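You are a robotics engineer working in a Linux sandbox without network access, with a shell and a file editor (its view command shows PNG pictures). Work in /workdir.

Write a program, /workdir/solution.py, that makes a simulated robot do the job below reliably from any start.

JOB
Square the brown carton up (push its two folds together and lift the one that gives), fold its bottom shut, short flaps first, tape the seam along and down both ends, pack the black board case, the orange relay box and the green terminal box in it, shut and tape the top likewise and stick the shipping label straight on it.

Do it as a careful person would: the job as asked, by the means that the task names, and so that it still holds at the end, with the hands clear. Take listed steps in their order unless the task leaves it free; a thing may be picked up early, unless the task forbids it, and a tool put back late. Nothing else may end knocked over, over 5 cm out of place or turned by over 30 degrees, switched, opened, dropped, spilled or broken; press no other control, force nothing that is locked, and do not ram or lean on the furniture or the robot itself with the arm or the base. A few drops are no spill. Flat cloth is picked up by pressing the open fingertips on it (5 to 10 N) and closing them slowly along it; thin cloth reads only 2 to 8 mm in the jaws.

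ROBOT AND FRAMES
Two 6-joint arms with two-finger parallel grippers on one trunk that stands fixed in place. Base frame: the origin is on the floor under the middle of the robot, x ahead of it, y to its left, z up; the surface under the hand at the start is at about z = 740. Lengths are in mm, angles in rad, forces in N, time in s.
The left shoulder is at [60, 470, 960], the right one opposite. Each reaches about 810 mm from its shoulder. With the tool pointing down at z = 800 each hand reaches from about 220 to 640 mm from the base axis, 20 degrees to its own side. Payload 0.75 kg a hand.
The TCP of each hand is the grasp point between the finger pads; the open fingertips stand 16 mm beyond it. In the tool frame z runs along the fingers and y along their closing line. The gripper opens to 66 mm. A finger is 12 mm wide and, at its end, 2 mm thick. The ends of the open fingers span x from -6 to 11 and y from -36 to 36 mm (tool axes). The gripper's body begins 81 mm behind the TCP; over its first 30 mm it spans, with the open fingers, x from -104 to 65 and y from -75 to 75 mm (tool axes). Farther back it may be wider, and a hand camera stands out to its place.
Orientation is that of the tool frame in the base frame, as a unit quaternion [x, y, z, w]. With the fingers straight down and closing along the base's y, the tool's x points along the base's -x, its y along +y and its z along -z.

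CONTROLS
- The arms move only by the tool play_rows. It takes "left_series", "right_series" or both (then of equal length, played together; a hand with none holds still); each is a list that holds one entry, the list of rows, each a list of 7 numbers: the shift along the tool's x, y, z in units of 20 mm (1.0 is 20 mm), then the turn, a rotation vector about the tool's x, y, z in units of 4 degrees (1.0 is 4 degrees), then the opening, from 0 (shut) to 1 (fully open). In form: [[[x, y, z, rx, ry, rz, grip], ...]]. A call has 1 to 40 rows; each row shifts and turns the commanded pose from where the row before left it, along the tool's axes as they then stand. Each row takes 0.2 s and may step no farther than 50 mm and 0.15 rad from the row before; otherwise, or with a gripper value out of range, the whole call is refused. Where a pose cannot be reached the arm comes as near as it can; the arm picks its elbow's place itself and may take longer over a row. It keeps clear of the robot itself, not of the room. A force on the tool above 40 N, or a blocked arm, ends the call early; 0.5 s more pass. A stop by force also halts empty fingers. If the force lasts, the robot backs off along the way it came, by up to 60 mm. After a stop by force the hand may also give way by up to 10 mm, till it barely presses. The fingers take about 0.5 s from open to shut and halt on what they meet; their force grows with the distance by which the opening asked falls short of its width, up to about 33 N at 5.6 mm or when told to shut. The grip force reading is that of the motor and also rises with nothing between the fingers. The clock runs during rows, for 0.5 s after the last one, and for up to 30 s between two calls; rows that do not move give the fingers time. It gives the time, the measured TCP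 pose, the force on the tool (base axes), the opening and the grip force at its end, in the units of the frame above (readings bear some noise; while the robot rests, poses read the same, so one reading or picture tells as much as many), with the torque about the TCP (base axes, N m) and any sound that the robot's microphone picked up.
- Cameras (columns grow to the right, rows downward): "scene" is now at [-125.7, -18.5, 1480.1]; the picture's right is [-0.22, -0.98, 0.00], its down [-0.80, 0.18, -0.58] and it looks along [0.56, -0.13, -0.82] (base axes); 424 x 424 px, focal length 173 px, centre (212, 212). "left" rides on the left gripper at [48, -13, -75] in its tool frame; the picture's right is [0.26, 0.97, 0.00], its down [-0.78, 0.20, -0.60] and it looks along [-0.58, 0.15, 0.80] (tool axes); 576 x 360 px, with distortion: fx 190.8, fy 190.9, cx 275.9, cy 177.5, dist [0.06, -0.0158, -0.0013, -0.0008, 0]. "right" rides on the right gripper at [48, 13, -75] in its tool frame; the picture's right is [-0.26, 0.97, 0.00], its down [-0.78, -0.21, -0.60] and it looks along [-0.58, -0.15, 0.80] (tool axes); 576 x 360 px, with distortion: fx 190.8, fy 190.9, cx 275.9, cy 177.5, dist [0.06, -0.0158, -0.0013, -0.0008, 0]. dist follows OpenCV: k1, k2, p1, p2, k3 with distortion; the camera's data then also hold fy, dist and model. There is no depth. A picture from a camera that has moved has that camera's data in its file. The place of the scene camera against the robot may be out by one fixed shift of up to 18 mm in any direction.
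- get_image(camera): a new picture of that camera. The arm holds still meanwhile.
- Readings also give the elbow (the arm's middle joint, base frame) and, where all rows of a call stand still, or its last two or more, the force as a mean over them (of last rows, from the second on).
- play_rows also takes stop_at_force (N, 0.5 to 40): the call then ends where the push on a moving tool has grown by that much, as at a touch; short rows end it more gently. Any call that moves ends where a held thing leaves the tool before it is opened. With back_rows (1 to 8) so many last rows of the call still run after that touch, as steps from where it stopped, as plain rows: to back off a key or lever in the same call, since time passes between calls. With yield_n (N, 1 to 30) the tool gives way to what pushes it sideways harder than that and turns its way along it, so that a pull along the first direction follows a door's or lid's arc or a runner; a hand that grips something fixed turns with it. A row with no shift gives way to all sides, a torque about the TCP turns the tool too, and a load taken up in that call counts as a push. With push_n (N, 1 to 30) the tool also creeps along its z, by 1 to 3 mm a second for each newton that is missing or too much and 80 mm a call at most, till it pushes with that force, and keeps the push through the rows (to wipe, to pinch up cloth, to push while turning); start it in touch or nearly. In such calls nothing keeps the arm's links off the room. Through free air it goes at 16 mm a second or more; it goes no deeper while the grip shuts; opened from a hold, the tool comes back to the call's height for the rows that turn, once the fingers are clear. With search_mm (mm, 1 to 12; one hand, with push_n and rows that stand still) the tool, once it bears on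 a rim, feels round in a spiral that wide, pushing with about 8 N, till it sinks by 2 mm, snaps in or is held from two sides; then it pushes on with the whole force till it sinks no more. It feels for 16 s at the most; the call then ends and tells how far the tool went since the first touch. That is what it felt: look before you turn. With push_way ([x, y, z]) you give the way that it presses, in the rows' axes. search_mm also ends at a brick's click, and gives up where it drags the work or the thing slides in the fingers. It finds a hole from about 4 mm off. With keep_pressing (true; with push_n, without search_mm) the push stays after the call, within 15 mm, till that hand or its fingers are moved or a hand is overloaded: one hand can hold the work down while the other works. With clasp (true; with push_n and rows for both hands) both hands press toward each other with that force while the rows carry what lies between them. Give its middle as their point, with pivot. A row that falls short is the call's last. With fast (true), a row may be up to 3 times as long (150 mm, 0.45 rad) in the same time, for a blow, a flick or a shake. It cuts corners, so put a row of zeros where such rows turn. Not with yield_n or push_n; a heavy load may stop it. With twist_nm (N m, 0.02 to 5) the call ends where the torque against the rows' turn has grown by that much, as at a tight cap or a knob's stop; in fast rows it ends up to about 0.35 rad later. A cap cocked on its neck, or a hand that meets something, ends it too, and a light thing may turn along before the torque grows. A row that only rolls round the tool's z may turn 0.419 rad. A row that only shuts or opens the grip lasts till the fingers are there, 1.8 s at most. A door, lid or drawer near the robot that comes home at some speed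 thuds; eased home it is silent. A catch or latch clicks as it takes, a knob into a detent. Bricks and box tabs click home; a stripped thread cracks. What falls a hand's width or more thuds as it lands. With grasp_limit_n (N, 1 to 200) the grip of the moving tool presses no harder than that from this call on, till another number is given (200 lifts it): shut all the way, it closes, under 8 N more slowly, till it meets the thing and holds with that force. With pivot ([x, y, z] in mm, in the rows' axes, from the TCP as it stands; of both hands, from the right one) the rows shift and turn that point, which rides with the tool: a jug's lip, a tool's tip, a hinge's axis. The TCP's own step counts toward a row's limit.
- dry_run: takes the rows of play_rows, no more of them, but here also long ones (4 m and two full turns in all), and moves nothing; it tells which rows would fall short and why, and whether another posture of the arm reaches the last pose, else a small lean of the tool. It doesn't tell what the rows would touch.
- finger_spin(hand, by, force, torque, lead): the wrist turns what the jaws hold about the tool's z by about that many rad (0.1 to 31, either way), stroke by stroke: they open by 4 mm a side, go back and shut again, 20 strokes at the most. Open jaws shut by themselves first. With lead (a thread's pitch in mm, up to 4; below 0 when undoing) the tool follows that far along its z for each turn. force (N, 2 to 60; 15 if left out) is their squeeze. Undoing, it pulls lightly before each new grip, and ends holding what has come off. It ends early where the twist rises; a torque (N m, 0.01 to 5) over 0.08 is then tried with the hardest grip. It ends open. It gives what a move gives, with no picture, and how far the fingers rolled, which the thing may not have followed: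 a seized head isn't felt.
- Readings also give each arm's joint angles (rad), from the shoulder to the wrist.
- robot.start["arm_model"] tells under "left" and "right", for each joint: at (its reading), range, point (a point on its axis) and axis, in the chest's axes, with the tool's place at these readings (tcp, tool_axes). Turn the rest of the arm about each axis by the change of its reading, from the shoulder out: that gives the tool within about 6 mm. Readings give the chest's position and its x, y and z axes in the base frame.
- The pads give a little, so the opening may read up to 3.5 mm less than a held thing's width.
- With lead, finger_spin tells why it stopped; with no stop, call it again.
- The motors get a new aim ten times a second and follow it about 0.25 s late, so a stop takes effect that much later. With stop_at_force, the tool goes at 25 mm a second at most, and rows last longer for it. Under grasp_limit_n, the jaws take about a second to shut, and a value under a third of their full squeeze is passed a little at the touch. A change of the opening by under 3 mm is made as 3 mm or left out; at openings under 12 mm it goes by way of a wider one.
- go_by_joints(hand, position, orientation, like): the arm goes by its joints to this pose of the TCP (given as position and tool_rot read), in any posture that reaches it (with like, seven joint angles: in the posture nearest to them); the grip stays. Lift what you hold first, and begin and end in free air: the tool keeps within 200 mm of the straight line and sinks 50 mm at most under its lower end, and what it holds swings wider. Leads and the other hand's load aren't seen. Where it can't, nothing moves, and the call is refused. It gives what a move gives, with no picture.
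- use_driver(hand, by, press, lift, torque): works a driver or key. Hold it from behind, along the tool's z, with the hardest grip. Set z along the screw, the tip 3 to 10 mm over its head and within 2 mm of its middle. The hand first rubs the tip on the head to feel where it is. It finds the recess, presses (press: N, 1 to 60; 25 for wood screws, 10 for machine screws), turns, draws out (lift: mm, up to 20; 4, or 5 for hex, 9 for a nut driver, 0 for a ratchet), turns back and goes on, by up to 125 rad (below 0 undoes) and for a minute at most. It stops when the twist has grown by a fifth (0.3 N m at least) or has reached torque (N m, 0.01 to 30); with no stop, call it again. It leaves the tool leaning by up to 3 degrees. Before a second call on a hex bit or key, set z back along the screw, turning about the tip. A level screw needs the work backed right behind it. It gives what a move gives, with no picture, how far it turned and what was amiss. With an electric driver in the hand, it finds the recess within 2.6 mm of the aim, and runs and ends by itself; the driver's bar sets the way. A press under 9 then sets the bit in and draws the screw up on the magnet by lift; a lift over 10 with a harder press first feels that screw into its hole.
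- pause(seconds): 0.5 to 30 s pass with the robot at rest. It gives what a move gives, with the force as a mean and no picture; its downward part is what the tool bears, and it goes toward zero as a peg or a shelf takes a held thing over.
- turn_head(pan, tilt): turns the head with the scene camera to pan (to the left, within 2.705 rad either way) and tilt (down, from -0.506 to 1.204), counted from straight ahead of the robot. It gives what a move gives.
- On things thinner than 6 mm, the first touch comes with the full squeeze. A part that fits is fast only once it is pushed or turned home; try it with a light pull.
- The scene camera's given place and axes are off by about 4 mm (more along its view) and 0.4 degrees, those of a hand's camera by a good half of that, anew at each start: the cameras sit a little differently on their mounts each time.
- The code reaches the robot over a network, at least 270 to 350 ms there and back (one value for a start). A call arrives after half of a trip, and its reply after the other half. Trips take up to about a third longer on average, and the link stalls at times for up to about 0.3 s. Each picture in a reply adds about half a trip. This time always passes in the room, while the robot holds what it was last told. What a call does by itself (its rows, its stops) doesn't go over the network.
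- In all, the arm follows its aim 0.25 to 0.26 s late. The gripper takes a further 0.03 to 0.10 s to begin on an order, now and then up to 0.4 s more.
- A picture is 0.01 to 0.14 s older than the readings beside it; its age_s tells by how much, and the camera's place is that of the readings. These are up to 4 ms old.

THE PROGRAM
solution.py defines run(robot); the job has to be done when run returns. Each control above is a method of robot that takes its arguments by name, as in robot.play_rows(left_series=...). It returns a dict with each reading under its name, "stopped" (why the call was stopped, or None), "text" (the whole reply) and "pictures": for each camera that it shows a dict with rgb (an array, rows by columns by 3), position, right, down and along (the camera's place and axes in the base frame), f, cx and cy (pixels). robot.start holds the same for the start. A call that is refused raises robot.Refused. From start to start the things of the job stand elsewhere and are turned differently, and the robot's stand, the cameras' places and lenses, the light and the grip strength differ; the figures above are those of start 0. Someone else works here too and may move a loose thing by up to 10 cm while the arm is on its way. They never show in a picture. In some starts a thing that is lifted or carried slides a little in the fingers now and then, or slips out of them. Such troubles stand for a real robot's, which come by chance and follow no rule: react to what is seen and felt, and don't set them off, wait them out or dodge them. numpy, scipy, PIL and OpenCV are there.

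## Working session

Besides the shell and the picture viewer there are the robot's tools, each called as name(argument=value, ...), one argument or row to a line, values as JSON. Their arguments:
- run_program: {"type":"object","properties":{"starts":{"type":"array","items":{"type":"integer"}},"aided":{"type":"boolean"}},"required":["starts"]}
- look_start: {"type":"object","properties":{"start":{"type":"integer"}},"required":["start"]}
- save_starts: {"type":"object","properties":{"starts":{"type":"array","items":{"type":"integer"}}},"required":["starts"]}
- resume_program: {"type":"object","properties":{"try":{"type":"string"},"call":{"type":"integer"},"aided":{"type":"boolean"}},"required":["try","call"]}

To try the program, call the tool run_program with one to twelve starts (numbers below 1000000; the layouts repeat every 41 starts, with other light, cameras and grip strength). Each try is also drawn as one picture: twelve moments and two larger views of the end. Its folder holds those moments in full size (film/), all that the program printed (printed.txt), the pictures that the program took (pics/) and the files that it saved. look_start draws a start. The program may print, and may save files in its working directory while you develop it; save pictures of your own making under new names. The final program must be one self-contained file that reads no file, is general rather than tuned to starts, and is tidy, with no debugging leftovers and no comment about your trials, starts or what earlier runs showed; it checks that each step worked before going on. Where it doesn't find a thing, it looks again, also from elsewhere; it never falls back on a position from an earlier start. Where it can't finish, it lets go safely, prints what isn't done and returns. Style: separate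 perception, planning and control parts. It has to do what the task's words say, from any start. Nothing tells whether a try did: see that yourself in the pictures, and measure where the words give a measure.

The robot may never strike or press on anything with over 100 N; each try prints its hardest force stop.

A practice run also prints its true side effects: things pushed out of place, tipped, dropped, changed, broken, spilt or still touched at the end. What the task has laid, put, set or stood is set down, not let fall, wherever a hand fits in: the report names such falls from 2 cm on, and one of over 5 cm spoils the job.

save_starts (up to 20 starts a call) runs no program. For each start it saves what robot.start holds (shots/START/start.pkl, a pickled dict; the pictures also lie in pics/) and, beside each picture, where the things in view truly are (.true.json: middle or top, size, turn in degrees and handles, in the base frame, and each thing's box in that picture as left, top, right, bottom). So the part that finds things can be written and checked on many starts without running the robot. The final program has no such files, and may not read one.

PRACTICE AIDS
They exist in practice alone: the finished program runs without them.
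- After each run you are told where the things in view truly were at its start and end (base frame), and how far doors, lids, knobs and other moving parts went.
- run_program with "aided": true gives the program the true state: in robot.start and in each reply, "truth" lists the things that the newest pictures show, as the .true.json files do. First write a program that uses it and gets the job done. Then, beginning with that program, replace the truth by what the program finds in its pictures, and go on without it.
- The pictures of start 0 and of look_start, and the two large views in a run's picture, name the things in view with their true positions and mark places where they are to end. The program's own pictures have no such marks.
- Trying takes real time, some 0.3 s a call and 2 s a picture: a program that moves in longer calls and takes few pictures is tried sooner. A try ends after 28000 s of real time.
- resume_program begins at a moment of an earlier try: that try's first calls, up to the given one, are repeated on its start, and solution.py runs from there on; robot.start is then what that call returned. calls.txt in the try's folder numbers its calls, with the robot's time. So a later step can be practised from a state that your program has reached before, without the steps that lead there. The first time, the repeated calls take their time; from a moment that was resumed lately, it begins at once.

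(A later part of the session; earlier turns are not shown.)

```bash
cd /workdir && ./lg 67 2>/dev/null | cut -c1-220 | head -150; cat src/job.py
```

```text
05:27:45
== 067_start15
@11 fold its top shut (#485, 0 s, cpu 1)
#486 scene |black (411 -184 760) y159 t0 |carton (460 -273 790) y-110 t90 |green (363 -243 759) y160 t0 |orange (345 -309 764) y-20 t0 |label (517 113 815) y-59 t0
*486 carton up (388 -254 -110) a90 (-35 1 4 2) f0.85
#487 scene
*487 carton up (388 -254 -110) a91 (-35 1 4 1) f0.84
#488 R(326 -499 1266) e(2 -2 -1)0
#489 R(440 -321 952) e(3 -1 0)0 BB=90 BT=-32 FB=90 Lw=88 RB=90
#490 R(438 -320 951) e(1 -0 -1)0
#491 scene
*491 carton up (388 -254 -110) a90 (-35 1 4 1) err(1 -5 -0 -0) a88 f0.85
#492 R(436 -320 951) e(-0 -1 -1)0
#493 R(444 -309 907) e(-1 -1 -1)0
#494 R(443 -309 906) e(-2 -1 -2)1 g2.4
#495 scene
*495 carton up (389 -254 -110) a90 (-36 1 5 2) err(0 -5 -0 -0) a88 f0.89
#496 R(462 -170 905) e(-0 -2 -3)1 g2.4 |black (352 -105 760) y-156 t0 |carton (450 -133 790) y-65 t90 |green (359 -181 759) y-155 t0 |orange (393 -240 764) y25 t0
#497 scene
*497 carton up (382 -170 -65) a91 (-35 1 5 1) err(1 -3 -0 0) a88 f0.78
#498 L(321 496 1266) e(-3 -1 -1)1
#499 L(388 -1 897) e(0 -0 -1)0 LB=90
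#500 R(475 -163 904) e(-1 0 -3)0 F(-12 -5 2) g2.4 FT=-7
#501 L(409 -51 893) e(-3 2 -5)1 F(-9 13 2) R(475 -163 903) e(-1 0 -4)1 F(-7 -8 2) g2.4 LT=32
#502 L(422 -74 874) e(-2 2 -6)1 F(-9 13 4) R(476 -163 903) e(-1 0 -4)1 F(1 -2 5) g2.4 LT=66 |orange (396 -239 765) y25 t0
#503 L(422 -75 843) e(-1 1 -4)1 F(2 0 6) R(476 -163 903) e(-1 1 -3)0 F(-8 -2 4) g2.4 LT=102
#504 L(422 -78 857) e(-2 -0 1)0 F(-0 1 -4) LT=85
#505 L(426 -76 859) e(2 1 3)2 F(3 -3 0) g2.8 LT=81 |green (362 -182 759) y-153 t0
#506 R(477 -164 903) e(0 -0 -4)1 FT=-2
#507 R(496 -192 943) e(1 1 1)0
#508 scene
*508 carton up (385 -170 -64) a90 (-35 1 -0 92) err(0 -3 -1 -1) a89 f0.76
#509 R(496 -192 944) e(1 1 2)0
#510 R(469 -300 900) e(4 -2 1)0
#511 R(464 -298 898) e(-1 0 -2)0
#512 R(465 -298 900) e(-0 1 1)0
#513 L(423 -78 861) e(-1 -0 5)0 F(-1 2 -0) g2.4 R(435 -251 897) e(-1 0 -0)0 F(12 -3 -0) RT=27 |green (359 -181 759) y-155 t0
#514 L(418 -81 860) e(-6 -3 4)1 F(-1 1 0) g2.4 R(415 -237 882) e(4 -3 1)1 F(12 0 1) |black (344 -105 761) y-158 t0 |carton (441 -136 791) y-67 t90 RT=51 |green (349 -181 759) y-157 t0 |orange (381 -24
#515 L(418 -81 860) e(-6 -3 4)1 F(1 -2 0) g2.4 R(405 -236 846) e(-1 1 -1)1 F(0 0 7) RT=98
#516 L(410 -87 856) e(-4 -5 4)2 F(0 2 12) g3.1 FT=31 LT=86
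#517 R(434 -293 910) e(-0 1 -0)0 RT=84
#518 scene
*518 carton up (374 -172 -66) a91 (-34 90 38 92) err(1 -2 -0 0) a89 f0.73
#519 R(256 -272 900) e(3 -1 -1)0
#520 R(255 -273 902) e(1 -1 0)1
#521 R(250 -271 901) e(-3 1 -0)0
#522 R(255 -271 901) e(1 0 -1)0
#523 R(292 -254 908) e(-1 0 -0)0 BT=-14
#524 L(409 -87 855) e(-5 -5 3)1 F(4 -2 12) g2.4 R(350 -227 898) e(2 -1 -1)0 F(-9 -5 4) BT=43 FT=36 |orange (384 -241 764) y22 t0
#525 L(418 -85 859) e(-4 -5 7)2 F(-6 16 15) g2.4 |black (344 -108 760) y-158 t0 |carton (444 -139 790) y-66 t90 FT=8 |green (351 -184 759) y-157 t1
#526 L(419 -85 859) e(-2 -5 7)1 F(-7 7 14) g2.4 R(373 -220 856) e(6 -2 -0)1 F(-2 -1 6) BT=89 LT=90 RT=90
#527 L(418 -86 859) e(-3 -6 7)1 g2.4 R(373 -221 855) e(7 -2 -2)1 F(1 -0 11)
#528 L(420 -83 856) e(-1 -4 4)0 FT=14
#529 L(392 -29 907) e(-0 -0 1)0
#530 scene |feeder (540 126 777) y-59 t0
*530 carton up (376 -174 -66) a90 (90 90 16 92) err(1 -3 -0 -0) a90 f0.99
#531 L(392 -29 908) e(-0 -0 1)0
#532 L(386 -102 953) e(-1 1 -1)0
#533 L(388 -104 954) e(1 -0 -1)0
#534 L(388 -105 916) e(1 -1 2)0
#535 L(387 -103 914) e(-0 0 -1)0
#536 L(346 -121 887) e(-7 -3 -4)2 F(4 -2 8) R(372 -220 855) e(5 -1 -2)1 F(-0 -2 12) FT=58
#537 L(339 -124 856) e(-12 -5 -0)2 F(-5 4 17) R(373 -221 855) e(6 -2 -2)1 F(-1 0 12) FT=90
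#538 L(340 -124 856) e(-12 -5 -1)2 F(-6 7 31) R(373 -220 855) e(6 -2 -1)1 F(6 1 4)
#539 R(381 -275 926) e(1 0 1)0
#540 scene |gun (467 -621 769) y-4 t0
*540 carton up (376 -174 -66) a90 (90 90 90 92) err(1 -2 -0 -1) a90 f0.99
#541 scene
*541 share scene lit card 1.0
@12 tape its top (#541, 1293 s, cpu 5)
#542 scene
*542 thing tape(463 -626 -5) err(-4 -5 -1) s0.90 f0.91
#543 scene
*543 thing tape(464 -626 -5) err(-3 -5 -1) s0.90 f0.93
#544 R(382 -276 927) e(1 -1 2)1
#545 R(485 -514 1215) e(1 -1 -2)0 |carton (769 -169 873) y-94 t0 |orange (385 -244 764) y22 t0
#546 J R(473 -512 1372) e(-11 1 156)46
#547 R(407 -653 832) e(2 -0 1)0 |black (515 -940 746) y-90 t90
#548 R(403 -651 827) e(-3 1 -3)1
#549 R(408 -654 833) e(2 -1 2)0
#550 R(406 -652 831) e(1 0 1)1
#551 right
*551 closely tape(457 -623 -5) err(-10 -2 -1) f0.77
#552 R(399 -650 831) e(0 0 1)0
#553 R(400 -637 770) e(-1 0 0)0
#554 R(399 -635 761) e(-1 1 -1)0
#555 R(399 -635 761) e(-2 0 -1)0 g21.7 |gun (467 -620 773) y-5 t5
#556 R(477 -599 876) e(-0 -1 1)1 F(5 -6 -9) g21.7
#557 R(462 -356 1091) e(-2 -2 -1)0 F(3 -0 -12) g21.7
#558 scene
*558 carton up (376 -174 -66) a91 (90 90 90 90) err(1 -2 -0 -1) a90 f0.99
#559 L(340 -126 857) e(-12 -7 1)2 F(-10 15 27) R(397 -205 1061) e(-1 -3 1)1 F(0 1 2) g21.7
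#560 right
#561 scene
#562 left
*562 gun_grip (3 -1 -7)(-1 -4 -0) f0.68
#563 scene
*563 carton up (376 -174 -66) a91 (90 90 90 90) err(1 -2 -0 -1) a90 f0.99
#564 L(340 -126 857) e(-12 -7 0)2 F(-8 12 27) R(404 -202 1062) e(-1 -3 1)1 F(0 -0 -11) g21.7
#565 R(405 -197 1060) e(0 1 -2)1 F(-5 -7 -3) g21.7
#566 R(404 -198 1063) e(-0 0 2)0 F(6 7 -7) g21.7
#567 R(405 -199 1062) e(-0 -1 0)0 F(-1 0 0) g21.7
!#568 L(341 -125 856) e(-11 -6 0)1 F(-6 8 27) R(405 -197 1053) e(0 1 3)1 F(0 1 14) g21.7 heard: rip
!#569 L(341 -126 857) e(-10 -7 1)1 F(-6 7 29) R(398 -176 1044) e(4 -2 -0)2 F(-1 -4 6) g21.7 heard: rip
!#570 L(341 -126 857) e(-10 -7 1)1 F(-6 7 30) R(406 -199 1044) e(3 -3 -0)2 F(2 6 2) g21.7 heard: rip
#571 L(341 -126 856) e(-10 -7 -0)1 F(-8 12 28) R(489 -390 1009) e(-28 65 82)28 F(-7 1 -1) g21.7
#572 L(341 -126 856) e(-10 -7 -0)1 F(-8 11 29) R(517 -456 926) e(-1 -0 -1)3 F(-4 2 1) g21.7
#573 right
#574 scene
#575 left
*575 gun_grip (1 0 -1)(-2 -1 0) f0.65
#576 scene
*576 carton up (376 -175 -66) a91 (90 90 90 90) err(1 -2 -0 -1) a90 f0.89
#577 L(341 -126 856) e(-10 -7 -0)1 F(-7 10 28) R(510 -461 924) e(-1 -2 -1)2 F(7 -2 -13) g21.7
#578 R(511 -458 926) e(0 1 0)1 F(6 -2 -12) g21.7
!#579 L(341 -127 856) e(-11 -8 -0)1 F(-11 17 27) R(505 -445 920) e(-0 2 -4)2 F(4 -6 2) g21.7 heard: rip
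!#580 L(341 -127 856) e(-11 -8 -0)1 F(-11 17 28) R(505 -443 900) e(0 3 -2)3 F(-2 -7 3) g21.7 heard: rip
!#581 L(341 -127 856) e(-11 -8 -0)1 F(-12 16 27) R(505 -442 888) e(0 4 -2)3 F(0 -7 3) g22.0 heard: snap, rip
#582 L(353 -122 856) e(1 -3 -0)1 F(-2 1 24) R(456 -336 1045) e(5 -14 -7)5 F(9 2 -11) g21.7 |carton (446 -142 790) y-66 t90
#583 L(353 -122 856) e(1 -3 -0)1 F(-1 2 24) R(449 -321 1048) e(-2 1 -4)2 F(8 3 -10) g21.7
#584 right
#585 scene
#586 left
*586 gun_grip (4 -1 -3)(-3 -6 -3) f0.72
#587 scene
*587 carton up (377 -176 -66) a91 (90 90 90 90) err(1 -2 -0 -1) a90 f0.98
#588 L(353 -122 856) e(1 -3 -0)1 F(-0 2 25) R(452 -320 1053) e(-2 1 -2)2 F(2 2 -12) g21.7
#589 R(453 -322 1055) e(-1 -0 0)0 F(2 1 -12) g21.7
!#590 L(353 -122 856) e(1 -3 -0)1 F(-0 -0 24) R(456 -323 1041) e(2 -2 -1)2 F(2 0 11) g21.7 heard: snap, rip
!#591 L(353 -122 857) e(2 -3 1)1 F(0 0 23) R(456 -326 1030) e(0 1 -4)2 F(1 -0 8) g21.7 heard: rip
!#592 L(353 -123 856) e(2 -4 -0)1 F(0 -0 24) R(447 -304 1031) e(3 -6 -1)1 F(2 -4 11) g21.7 heard: rip
!#593 L(353 -123 856) e(2 -4 -0)1 F(0 0 24) R(437 -276 1032) e(6 -7 1)1 F(0 -8 7) g21.7 heard: rip
!#594 L(353 -123 856) e(2 -4 -0)1 F(-0 0 23) R(422 -246 1032) e(4 -6 0)1 F(-0 -8 6) g21.7 heard: rip
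#595 L(330 -71 908) e(-0 -0 -2)0 |carton (443 -138 790) y-66 t90
#596 scene
*596 carton up (375 -172 -66) a91 (90 90 90 90) err(1 -2 -0 -1) a90 f0.99
#597 L(331 -68 907) e(1 2 -2)1
#598 L(399 -73 883) e(-1 -2 -1)0
#599 L(401 -70 885) e(0 0 0)0
#600 L(402 -69 855) e(2 1 1)0
#601 L(403 -71 856) e(3 -1 2)1 F(3 -1 23)
!#602 L(402 -72 855) e(2 -2 1)1 F(-0 -0 24) R(409 -211 1033) e(6 -5 1)1 F(0 -9 7) g21.7 heard: rip
!#603 L(402 -72 855) e(2 -2 1)1 F(0 0 24) R(397 -183 1032) e(6 -5 -0)1 F(2 -8 6) g21.7 heard: rip, rip
!#604 L(402 -72 855) e(2 -2 1)1 F(0 0 25) R(384 -153 1033) e(6 -5 0)1 F(3 -10 7) g21.7 heard: rip
#605 L(402 -72 855) e(2 -2 1)1 F(-6 4 25) R(294 42 1023) e(32 -77 91)31 F(1 -10 -3) g21.7
#606 L(402 -72 856) e(2 -2 2)1 F(-5 3 25) R(259 119 934) e(-2 0 3)2 F(1 -13 0) g21.7
#607 right
#608 scene
#609 left
*609 gun_grip (7 -1 2)(-1 -5 -1) f0.57
# ---------------------------------------------------------------- control: the job
class Job:
    """The steps of the job. Each looks first, so that it can be tried again from whatever state a failure has left."""

    def __init__(self, robot):
        self.rig, self.world = Rig(robot), World()
        self.eyes, self.hands = Eyes(self.rig, self.world), Hands(self.rig, self.world)
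        self.left, self.right = self.rig.arms.values()
        self.layout = None
        self.gun_home = self.gun_rest = None       # where the gun belongs, and where it rests while the job lasts
        self.gun_roll = 0
        self.rise = 0.0                            # how much higher than thought the roller has felt the carton's top to be
        self.taken_from = None                     # where the box in a hand came from

    def steps(self):
        return ([("find the carton and learn the arms", self.calibrate), ("find the other things", self.survey),
                 ("square the carton up", self.square_up), ("stand it bottom up", self.stand_up),
                 ("fold its bottom shut", self.shut), ("tape its bottom", self.tape), ("turn it over", self.turn_over),
                 ("open it wide", self.open_wide)] + [(f"pack the {name}", functools.partial(self.pack, name)) for name in BOXES]
                + [("fold its top shut", self.shut), ("tape its top", self.tape), ("put the tape gun back", self.put_gun_back),
                   ("stick the label on", self.stick_label), ("clear the hands", lambda: self.hands.park(*HANDS))])

    def run(self):
        steps = self.steps()
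        for index, (_, step) in enumerate(steps):
            try:
                self.persist(step, "right", "left")
            except Trouble:
                return print("Not done:", "; ".join(what for what, _ in steps[index:]))
        print("The carton is packed, taped and labelled.")

    def persist(self, action, *hands, tries=4):
        """Try an action till it works; after each failure these hands let go and withdraw."""
        for left in reversed(range(tries)):
            try:
                return action()
            except Trouble as trouble:
                print("Trouble:", trouble)
                for way_out, hand in itertools.chain(*(((self.unload, hand), (self.hands.back_off, hand)) for hand in hands),
                                                     ((self.hands.park, hand) for hand in hands)):
                    with contextlib.suppress(Trouble):
                        way_out(hand)
                if not left:
                    raise

    def unload(self, hand):
        """Set down what a hand still holds."""
        shape, grip = self.world.loads.get(hand, (None, None))
        if shape is GUN and self.right.gap > 12:
            for rise in (90, 40, 0):
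                with contextlib.suppress(Trouble):
                    self.rig.move(right=(self.right.target.shifted(rise * Z), GUN_WEIGHT), pace=8)
                    return self.lay_gun_down()
        elif isinstance(shape, Box) and self.rig.arms[hand].holds(shape.size[1]):
            self.rig.move(**{hand: self.rig.arms[hand].target.shifted(50 * Z)}, pace=10)
            self.set_box_down(hand, shape, self.taken_from)

    # ---- looking for things
    def find(self, name, spot, hands):
        """Look till spot(view) has found it: with the scene camera, again with these hands out of the way, then with theirs."""
        if spot(self.rig.look("scene")):
            return
        self.hands.park(*hands)
        if spot(self.rig.look("scene")):
            return
        for hand in hands:
            for aside in (0, 250, 450):
                middle = vec(450, -100 - SENSE[hand] * aside, BENCH)
                if (self.hands.point_camera(hand, middle + lattice((-130, 130, 2), (-130, 130, 2), (0, 0, 1)), middle + vec(-60, 0, 330))
                        and spot(self.rig.look(hand))):
                    return self.hands.park(hand)
            self.hands.park(hand)
        raise Trouble(f"the {name} is not to be seen")

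    def idle(self):
        """The hands that neither hold nor press anything."""
        return [hand for hand, arm in self.rig.arms.items()
                if not (hand in self.world.loads or arm.push.any() or arm.gap > arm.opening + 1)]

    def find_thing(self, shape):
        self.find(shape.name, lambda view: self.eyes.thing(view, shape), self.idle())
        return self.world.places[shape]

    def find_box(self, name):
        """Find a box, and give the shape in which it lies. A lost one may lie any way up, which only a close look tells."""
        if box := self.world.box(name):
            with contextlib.suppress(Trouble):
                self.find_thing(box)
                return box
            del self.world.places[box]
        self.find(name, lambda view: self.eyes.thing(view, *BOXES[name]), self.idle())
        box = self.world.box(name)
        pose = self.world.places[box]
        for hand in sorted(self.idle(), key=lambda hand: SENSE[hand] * (pose.p[1] + 60)):
            if self.hands.point_camera(hand, pose @ points_on(box.hull), pose @ (210 * Z)):
                seen = self.eyes.thing(self.rig.look(hand), *BOXES[name])
                self.hands.park(hand)
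                if seen:
                    break
        return self.world.box(name)

    def find_carton(self, *guesses, give=5.0):
        guesses = guesses or [self.world.carton]
        self.world.carton = guesses[0]
        self.find("carton", lambda view: self.eyes.carton(view, guesses, give), self.idle())
        return self.world.carton

    def find_lying(self, likeliest):
        return self.find_carton(likeliest, *(likeliest.but(angle=angle) for angle in (30, 2, 60, 80, 15, 45, 100)), give=8)

    def find_flaps(self):
        """Find the standing carton, whose upper flaps have sprung back as far as they have been folded."""
        carton = sprung(self.world.carton)
        front, right, _, left = carton.upper
        return self.find_carton(carton, *(carton.but(upper=(front, right, back, left)) for back in (5, 48) if front > 40))

    def aim(self, planner, look):
        """Go to where a plan begins and look again, till what it is for is seen where the plan has it. Gives the plan."""
        plan = planner()
        for _ in range(4):
            self.hands.approach(plan)
            look()
            plan = planner()
            if all((vec(*self.rig.arms[hand].target.gap(course(plan, hand)[0][0])) < (20, 12)).all() for hand in HANDS if hand in plan[0]):
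                return plan
        raise Trouble("a thing does not stay in its place")

    def aim_at(self, shape, hand, planner):
        return self.aim(lambda: planner(self.world.places[shape]), lambda: self.eyes.closely(shape, hand) or self.find_thing(shape))
< truncated lines 280-329 >
...   self.hands.park(*self.idle())

    def move_box(self, name, choose_move, good):
        """Move a box, from hand to hand if need be, till its place is good. Gives its shape."""
        for _ in range(6):
            box = self.find_box(name)
            pose = self.world.places[box]
            if good(box, pose):
                return box
            if not pick_merit(box, pose, self.world.blocks(box) + self.layout.fixed):
                self.nudge(box)
                continue
            move = choose_move(box)
            if move is None:
                break
            hand, grip, goal = move
            self.pick_box(hand, box, grip)
            self.set_box_down(hand, box, goal)
            self.hands.park(hand)
        raise Trouble(f"there is no good place for the {name}")

    def make_room(self, cloud):
        """Move the gun and the boxes out of a cloud of points."""
        if room_for(GUN, self.find_thing(GUN), cloud) < 12:
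            self.slide_gun(self.layout.choose_gun_rest(self.world.places[GUN], np.vstack([cloud, self.layout.taken])))
        for name in sorted(filter(self.world.box, BOXES), key=lambda name: -self.world.places[self.world.box(name)].p[1]):
            self.persist(lambda: self.move_box(name, lambda box: self.layout.choose_parking(box, cloud),
                                               lambda box, pose: room_for(box, pose, cloud) > 10), *HANDS, tries=3)

    def grasp_gun(self, planner):
        """The plan for a move of the gun, with the hand at its beginning."""
        plan = self.aim_at(GUN, "right", planner)
        self.gun_home = self.gun_home or self.world.places[GUN]
        return plan

    def slide_gun(self, goal):
        for _ in range(3):
            mm, degrees = self.find_thing(GUN).gap(goal)
            if mm < 15 and degrees < 6:
                return
            self.hands.perform(self.grasp_gun(lambda gun: plan_gun_sliding(gun, goal)))
            self.world.places[GUN] = goal
            self.hands.park("right")
        raise Trouble("the tape gun does not slide to its place")

    def take_gun(self):
        self.slide_gun(self.layout.choose_gun_rest(self.find_thing(GUN), self.layout.taken))
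        self.gun_roll, _ = choose_gun_roll(self.world.places[GUN], self.world.carton)
        plan = self.grasp_gun(lambda gun: plan_gun_grasp(gun, self.gun_roll) + plan_gun_lifting(gun, self.world.carton))
        self.hands.perform(plan[:-2])
        self.gun_rest = self.world.places.pop(GUN)
        self.world.loads["right"] = GUN, GUN_GRIP
        self.hands.perform(plan[-2:])

    def lay_gun_down(self):
        self.hands.perform(plan_gun_laying(self.gun_rest, self.world.carton, self.gun_roll))
        del self.world.loads["right"]
        self.world.places[GUN] = self.gun_rest

    def put_gun_back(self):
        self.slide_gun(self.gun_home)

    # ---- the carton
    def drag(self):
        """Drag the flat carton to where it can be squared."""
        for _ in range(8):
            flat = self.find_carton()
            if self.layout.suits(flat):
                return self.make_room(squaring_sweep(flat, self.layout.work))
            plan, goal = self.layout.choose_drag(flat)
            self.make_room(low(sweep(plan), shifting_sweep(flat, flat.place, goal.place)))
            self.hands.approach(plan)
            if self.find_carton().pose.gap(flat.pose)[0] < 15:
                self.hands.perform(plan[1:])
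                self.world.carton = goal
            self.hands.park(*HANDS)
        raise Trouble("the flat carton does not come to its place")

    def square_up(self):
        def planner(carton):
            if carton.angle < 10 and not self.layout.suits(carton):
                raise Trouble("the flat carton has been moved")
            return Squaring(carton).plan()

        if self.find_lying(self.world.carton).angle < 10:
            self.drag()
        if self.world.carton.angle < 76:
            self.aim_at_carton(planner)
            self.hands.perform(Squaring(self.world.carton).feeling())
            self.push_folds(Squaring(self.world.carton, self.right.pose.p[2] - self.right.target.p[2]))
            self.hands.park("left")
            self.find_lying(squared(self.world.carton))
        if abs(self.world.carton.angle - 90) > 14:
            raise Trouble(f"the carton's corner stands at {self.world.carton.angle:.0f} degrees")

    def push_folds(self, squaring):
        def excess():
            """How much farther apart than planned the hands are."""
            return self.left.pose.gap(self.right.pose)[0] - self.left.target.gap(self.right.target)[0]

        self.hands.perform(squaring.gripping())
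        before = excess()
        if before < -20:
            raise Trouble("a fingertip has missed its fold")
        self.hands.perform(squaring.opening())
        if not -20 < excess() - before < 7:
            self.hands.perform(squaring.lifting((squaring.first,)))
            raise Trouble("the carton does not give")
        self.hands.perform(squaring.finishing())

    def stand_up(self):
        carton = self.world.carton
        standing = carton.but(place=self.layout.work, stance=BOTTOM_UP)
        if self.find_carton(carton, standing).stance == LYING:
            self.hands.perform(self.aim_at_carton(lambda lying: plan_standing(lying, standing)))
            if self.find_carton(standing, carton).stance == LYING:
                raise Trouble("the carton still lies")

    def bring_carton(self, place, *pinch):
        """Bring the standing carton to a place by its back flap; it is left held with that pinch."""
        taken = pinch
        for _ in range(7):
            carton = self.find_carton()
            goal = carton.but(place=place)
            if not self.right.holds(BOARD):
                taken = choose_pinch(carton, goal, pinch)
                self.hands.perform(self.aim_at_carton(lambda carton: plan_pinching(carton, *taken)))
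            elif (vec(*carton.pose.gap(goal.pose)) > (12, 4)).any():
                self.hands.perform(plan_shifting(carton, self.right.target, goal))
                self.world.carton = goal
            elif taken != pinch:
                self.hands.back_off("right")
            else:
                return carton
        raise Trouble("the carton does not come to its place")

    def shut(self):
        """Fold the upper flaps in, the short ones first; the left hand is left pressing the long ones down."""
        def folded(**flaps):
            upper = dict(zip(("front", "right", "back", "left"), self.world.carton.upper)) | flaps
            return self.find_carton(self.world.carton.but(angle=90, upper=tuple(upper.values())), give=2)

        if self.find_flaps().upper[BACK] > 35:
            return self.hold_shut()
        pinch = (25, 52, 1) if self.world.carton.stance == BOTTOM_UP else (20, 45, -1)
        self.hands.run(plan_left_flap(self.bring_carton(self.layout.work, *pinch), self.right.target))
        self.hands.back_off("right", 50)
        self.hands.run(plan_right_flap(folded(left=92, back=0), self.left.target))
        self.hands.run(plan_front_flap(folded(right=90, back=38), self.left.target))
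        self.hands.run(plan_back_flap(folded(front=90, back=15)))
        self.hands.back_off("right", 90)
        folded(back=90)
        self.check_shut()

    def hold_shut(self):
        self.hands.perform(self.aim_at_carton(plan_holding))
        self.check_shut()

    def check_shut(self):
        """The left hand has to lie level with the top, and card has to cover the gap between the short flaps."""
        gap = self.world.carton.top @ lattice((-16, 24, 5), (-55, -35, 3), (0, 0, 1))
        if abs(self.left.pose.p[2] - self.left.target.p[2]) > 15 or self.eyes.share("scene", gap, "lit card", Carton) < 0.2:
            raise Trouble("the flaps do not lie flat")

    def tape(self):
        """Tape the seam, and once more if the tape shows gaps."""
        for _ in range(2):
            self.lay_strips()
            cover = self.tape_cover()
            if cover > 0.9:
                return
        if cover < 0.6:
            raise Trouble("the tape does not cover the seam and both ends")

    def lay_strips(self):
        if not self.left.push.any():
            self.find_flaps()
            self.hold_shut()
        self.persist(self.take_gun, "right", tries=3)
        self.find_carton(self.world.carton.but(upper=SHUT_FLAPS), give=2)
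        for way, legs in tape_strokes():
            if way:
                self.rise = 0.0
                self.roll([way])
            else:
                self.hands.back_off("left", 75)
                self.hands.run(plan_steadying(self.find_carton(give=2), BACK))
            if legs:
                self.make_stroke(legs, afresh=bool(way))
        self.hands.back_off("left", 75)
        self.lay_gun_down()

    def roll(self, legs):
        """Take the roller through some legs. Where it presses on the top, the soft arm tells how high that is."""
        for leg in legs:
            self.hands.perform(plan_rolling(self.world.carton, self.world.loads["right"][1], [leg], self.rise))
            if self.right.push[2] < -4:
                self.rise = np.clip(self.rise + 0.7 * (self.right.pose.p[2] - self.right.target.p[2]), -9, 4)

    def make_stroke(self, legs, afresh):
        """Make a stroke with the gun, afresh or without setting it down anew; and again if no tape is heard to come off the roll."""
        for _ in range(3):
            if afresh:
                self.eyes.gun_grip()
                self.eyes.carton(self.rig.look("scene"), [self.world.carton], 2)
                self.roll([legs[0][:1]])
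                self.rig.settle("right")
            self.rig.heard = ""
            self.roll(legs if afresh else legs[2:])
            if "rip" in self.rig.heard:
                return
            self.roll([legs[0][:1]])
            afresh = True
        raise Trouble("the tape does not take")

    def tape_cover(self):
        """The least share that the tape is seen to cover of the seam and of either end."""
        carton = self.find_carton(give=2)
        seam, *ends = tape_spots(carton)
        shares = [1.0, self.eyes.share("scene", seam, "tape", Carton)]
        for hand, spots in zip(HANDS, ends):
            if self.hands.point_camera(hand, spots, carton.top @ vec(240 * SENSE[hand], 0, 40)):
                shares.append(self.eyes.share(hand, spots, "tape", Carton))
        return np.nanmin(shares)

    def turn_over(self):
        if self.find_stance() == BOTTOM_UP:
            self.make_room(turning_sweep(self.world.carton))
            self.hands.perform(self.aim_at_carton(lambda carton: plan_turning(carton, turned_over(carton))))
            self.world.carton = turned_over(self.world.carton)
            if self.find_stance() == BOTTOM_UP:
                raise Trouble("the carton has not turned over")

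    def find_stance(self):
        """Which way up the carton with the taped bottom stands. Its outline is the same either way, but the tape tells."""
        self.hands.park(*HANDS)
        bottom_up = self.find_carton().but(stance=BOTTOM_UP, upper=SHUT_FLAPS)
        taped = self.eyes.share("scene", tape_spots(bottom_up)[0], "lit tape", Carton)
        if taped > 0.5:
            self.world.carton = bottom_up
        elif taped < 0.2 and self.world.carton.stance == BOTTOM_UP:
            self.world.carton = bottom_up.but(stance=UPRIGHT, upper=OPEN_FLAPS)
        return self.world.carton.stance

    def open_wide(self):
        """Bend the front flap out, and bring the carton to where the right hand can reach into it."""
        self.hands.park("left")
        if self.find_carton().upper[FRONT] > -15:
            self.hands.run(plan_splaying(self.bring_carton(self.layout.work, -30, 25, -1)))
            self.world.carton = self.world.carton.but(upper=(SPLAYED, 0, 0, 0))
            self.hands.park("left")
        if self.bring_carton(self.layout.pack, -30, 25, -1).upper[FRONT] > -15:
            raise Trouble("the front flap does not stay out")
        self.hands.back_off("right")

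    def pack(self, name):
        def packing(box, pose):
            return choose_packing_grip(box, pose, self.world.blocks(box) + self.layout.fixed)

        if self.find_carton().pose.gap(self.world.carton.but(place=self.layout.pack).pose)[0] > 30:
            self.open_wide()
        if not self.world.box(name) and self.is_packed(name):
            return
        box = self.move_box(name, self.layout.choose_handing, lambda box, pose: packing(box, pose)[1] > 3)
        grip = packing(box, self.world.places[box])[0]
        self.pick_box("right", box, grip)
        self.hands.perform(self.aim_at_carton(lambda carton: plan_packing(carton, box, grip)))
        del self.world.loads["right"]
        if not self.is_packed(name) and self.eyes.thing(self.rig.look("scene"), *BOXES[name]):
            raise Trouble(f"the {name} is not in the carton")

    def is_packed(self, name):
        """Whether the right hand's camera shows a box's paint in the carton."""
        inside = self.world.carton.pose @ lattice((-102, 102, 52), (-68, 68, 35), (-18, -18, 1))
        seen = (self.hands.point_camera("right", inside[::37], self.world.carton.top @ (200 * Z))
                and self.eyes.share("right", inside, BOXES[name][0].paint) > 0.02)
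        self.hands.park("right")
        return seen

    def stick_label(self):
        if not self.label_cover() > 0.4:
            turn = self.take_label()
            plan = plan_label_laying(label_goal(self.find_carton()), turn)
            self.hands.approach(plan, ["right"])
            self.hands.perform(plan)
        self.hands.run(plan_steadying(self.world.carton, FRONT))
        self.hands.run(plan_label_pressing(label_goal(self.world.carton)))
        self.hands.back_off("left")
        if self.label_cover() < 0.6:
            raise Trouble("the label is not on the carton")

    def take_label(self):
        """Draw a label from the feeder. Gives the left hand's turn on it."""
        carton, feeder = self.world.carton, self.find_thing(FEEDER)
        turn, _ = choose_label_turn(feeder, carton, carton.blocks())
        plan = self.aim(lambda: plan_label_taking(self.world.places[FEEDER], turn) + plan_label_laying(label_goal(carton), turn),
                        lambda: self.find_thing(FEEDER))
        self.hands.perform(plan[:len(plan_label_taking(feeder, turn))])
        if self.eyes.share("left", self.left.pose @ label_grip(15, turn).inv() @ label_spots(0.4), "print") < 0.2:
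            raise Trouble("there is no label in the fingers")
        return turn

    def label_cover(self):
        """The share of the label's place on the carton that shows it."""
        self.hands.park(*HANDS)
        return self.eyes.share("scene", label_goal(self.find_carton()) @ label_spots(0.75), "print", Carton)


def run(robot):
    Job(robot).run()
```

```bash
cd /workdir && ps aux --sort=-%cpu | head -5; ls -la --time-style=full-iso runs/067_start15 | head -20; ./lg 67 2>/dev/null | cut -c1-200 | tail -32
```

```text
USER       PID %CPU %MEM    VSZ   RSS TTY      STAT START   TIME COMMAND
root         1  0.3  0.3  67244 15412 ?        S<Ll Dec24   2:16 /process_api --firecracker-init --addr 0.0.0.0:2024 --max-ws-buffer-size 32768 --block-local-connections --log-vsock-port 5002 --control-vsock-port 5001 --listen-vsock-port 2024 --tcp-readiness-only --auth-required
root      2309  0.3  0.0      0     0 ?        I    Dec24   1:51 [kdamond.0]
root     15780  0.0  0.0      0     0 ?        I    03:45   0:04 [kworker/1:1-virtio_vsock]
total 22416
drwxr-xr-x   4 agent agent     4096 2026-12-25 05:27:32.707856831 +0000 .
drwxr-xr-x 107 agent agent     4096 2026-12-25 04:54:52.703774161 +0000 ..
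-rw-r--r--   1 agent agent 21700888 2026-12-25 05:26:56.527855305 +0000 calls.pkl
-rw-r--r--   1 agent agent    14022 1970-01-01 00:00:00.000000000 +0000 calls.txt
drwxr-xr-x   2 agent agent     4096 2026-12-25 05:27:32.695856831 +0000 film
-rw-r--r--   1 agent agent  1058790 1970-01-01 00:00:00.000000000 +0000 film.png
-rw-r--r--   1 agent agent     9923 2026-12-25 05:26:56.527855305 +0000 log.txt
drwxr-xr-x   2 agent agent     4096 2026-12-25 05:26:56.506897634 +0000 pics
-rw-r--r--   1 agent agent        0 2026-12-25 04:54:53.040694745 +0000 printed.txt
-rw-r--r--   1 agent agent   140321 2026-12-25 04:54:52.714038451 +0000 solution.py
#610 scene
*610 carton up (374 -171 -66) a91 (90 90 90 90) err(1 -2 -0 -0) a90 f1.00
#611 L(402 -72 855) e(1 -2 1)1 F(-4 2 24) R(251 118 933) e(-1 -1 1)2 F(-0 16 -12) g21.7
#612 R(251 119 932) e(-1 0 0)0 F(0 -11 -0) g21.7
!#613 L(406 -69 855) e(6 1 1)1 F(6 -6 26) R(262 104 931) e(5 -1 1)2 F(-2 13 -7) g21.7 heard: rip
!#614 L(406 -69 855) e(6 1 1)1 F(7 -6 26) R(263 101 916) e(4 -1 -3)1 F(-4 10 -1) g22.0 heard: rip
!#615 L(406 -69 856) e(6 2 1)1 F(6 -6 26) R(268 94 911) e(7 -2 -2)2 F(-4 17 -10) g22.0 heard: snap, rip
!#616 L(404 -72 856) e(3 -1 2)1 F(-0 2 25) R(296 19 1094) e(-49 109 -20)7 F(-1 4 -11) g21.7 heard: snap
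#617 L(404 -72 856) e(3 -1 2)1 F(-1 0 24) R(345 -89 1114) e(-1 1 -0)2 F(3 11 -6) g21.7
#618 L(421 -7 892) e(2 0 1)1
#619 R(480 -602 914) e(2 -4 -0)1 F(-6 6 -0) g21.7 |returns (835 -740 770) y-90 t0
#620 R(481 -604 874) e(3 -6 -0)4 F(-6 4 3) g21.7
#621 R(405 -641 767) e(4 -5 -1)3 g21.7
#622 R(403 -640 767) e(3 -5 -1)3
#623 R(404 -655 836) e(5 -5 -0)3
#624 scene |gun (470 -622 769) y1 t0
*624 carton up (375 -172 -66) a90 (90 90 90 90) err(2 -3 -0 -1) a90 f0.99
#625 scene
*625 share scene tape 1.0
#626 L(419 -6 895) e(0 2 4)0
#627 L(318 -14 865) e(1 -0 -0)1
#628 left
*628 share left tape 1.0
#629 R(405 -657 839) e(5 -7 2)2
#630 R(472 -514 1373) e(-1 -2 1)0
#631 J R(483 -512 1218) e(10 -1 -154)46
#632 R(438 -324 852) e(-0 0 0)0
#633 right
*633 share right tape 1.0
@13 put the tape gun back (#633, 1530 s, cpu 13)
! exit
@end (#633, 1530 s, cpu 13)
```

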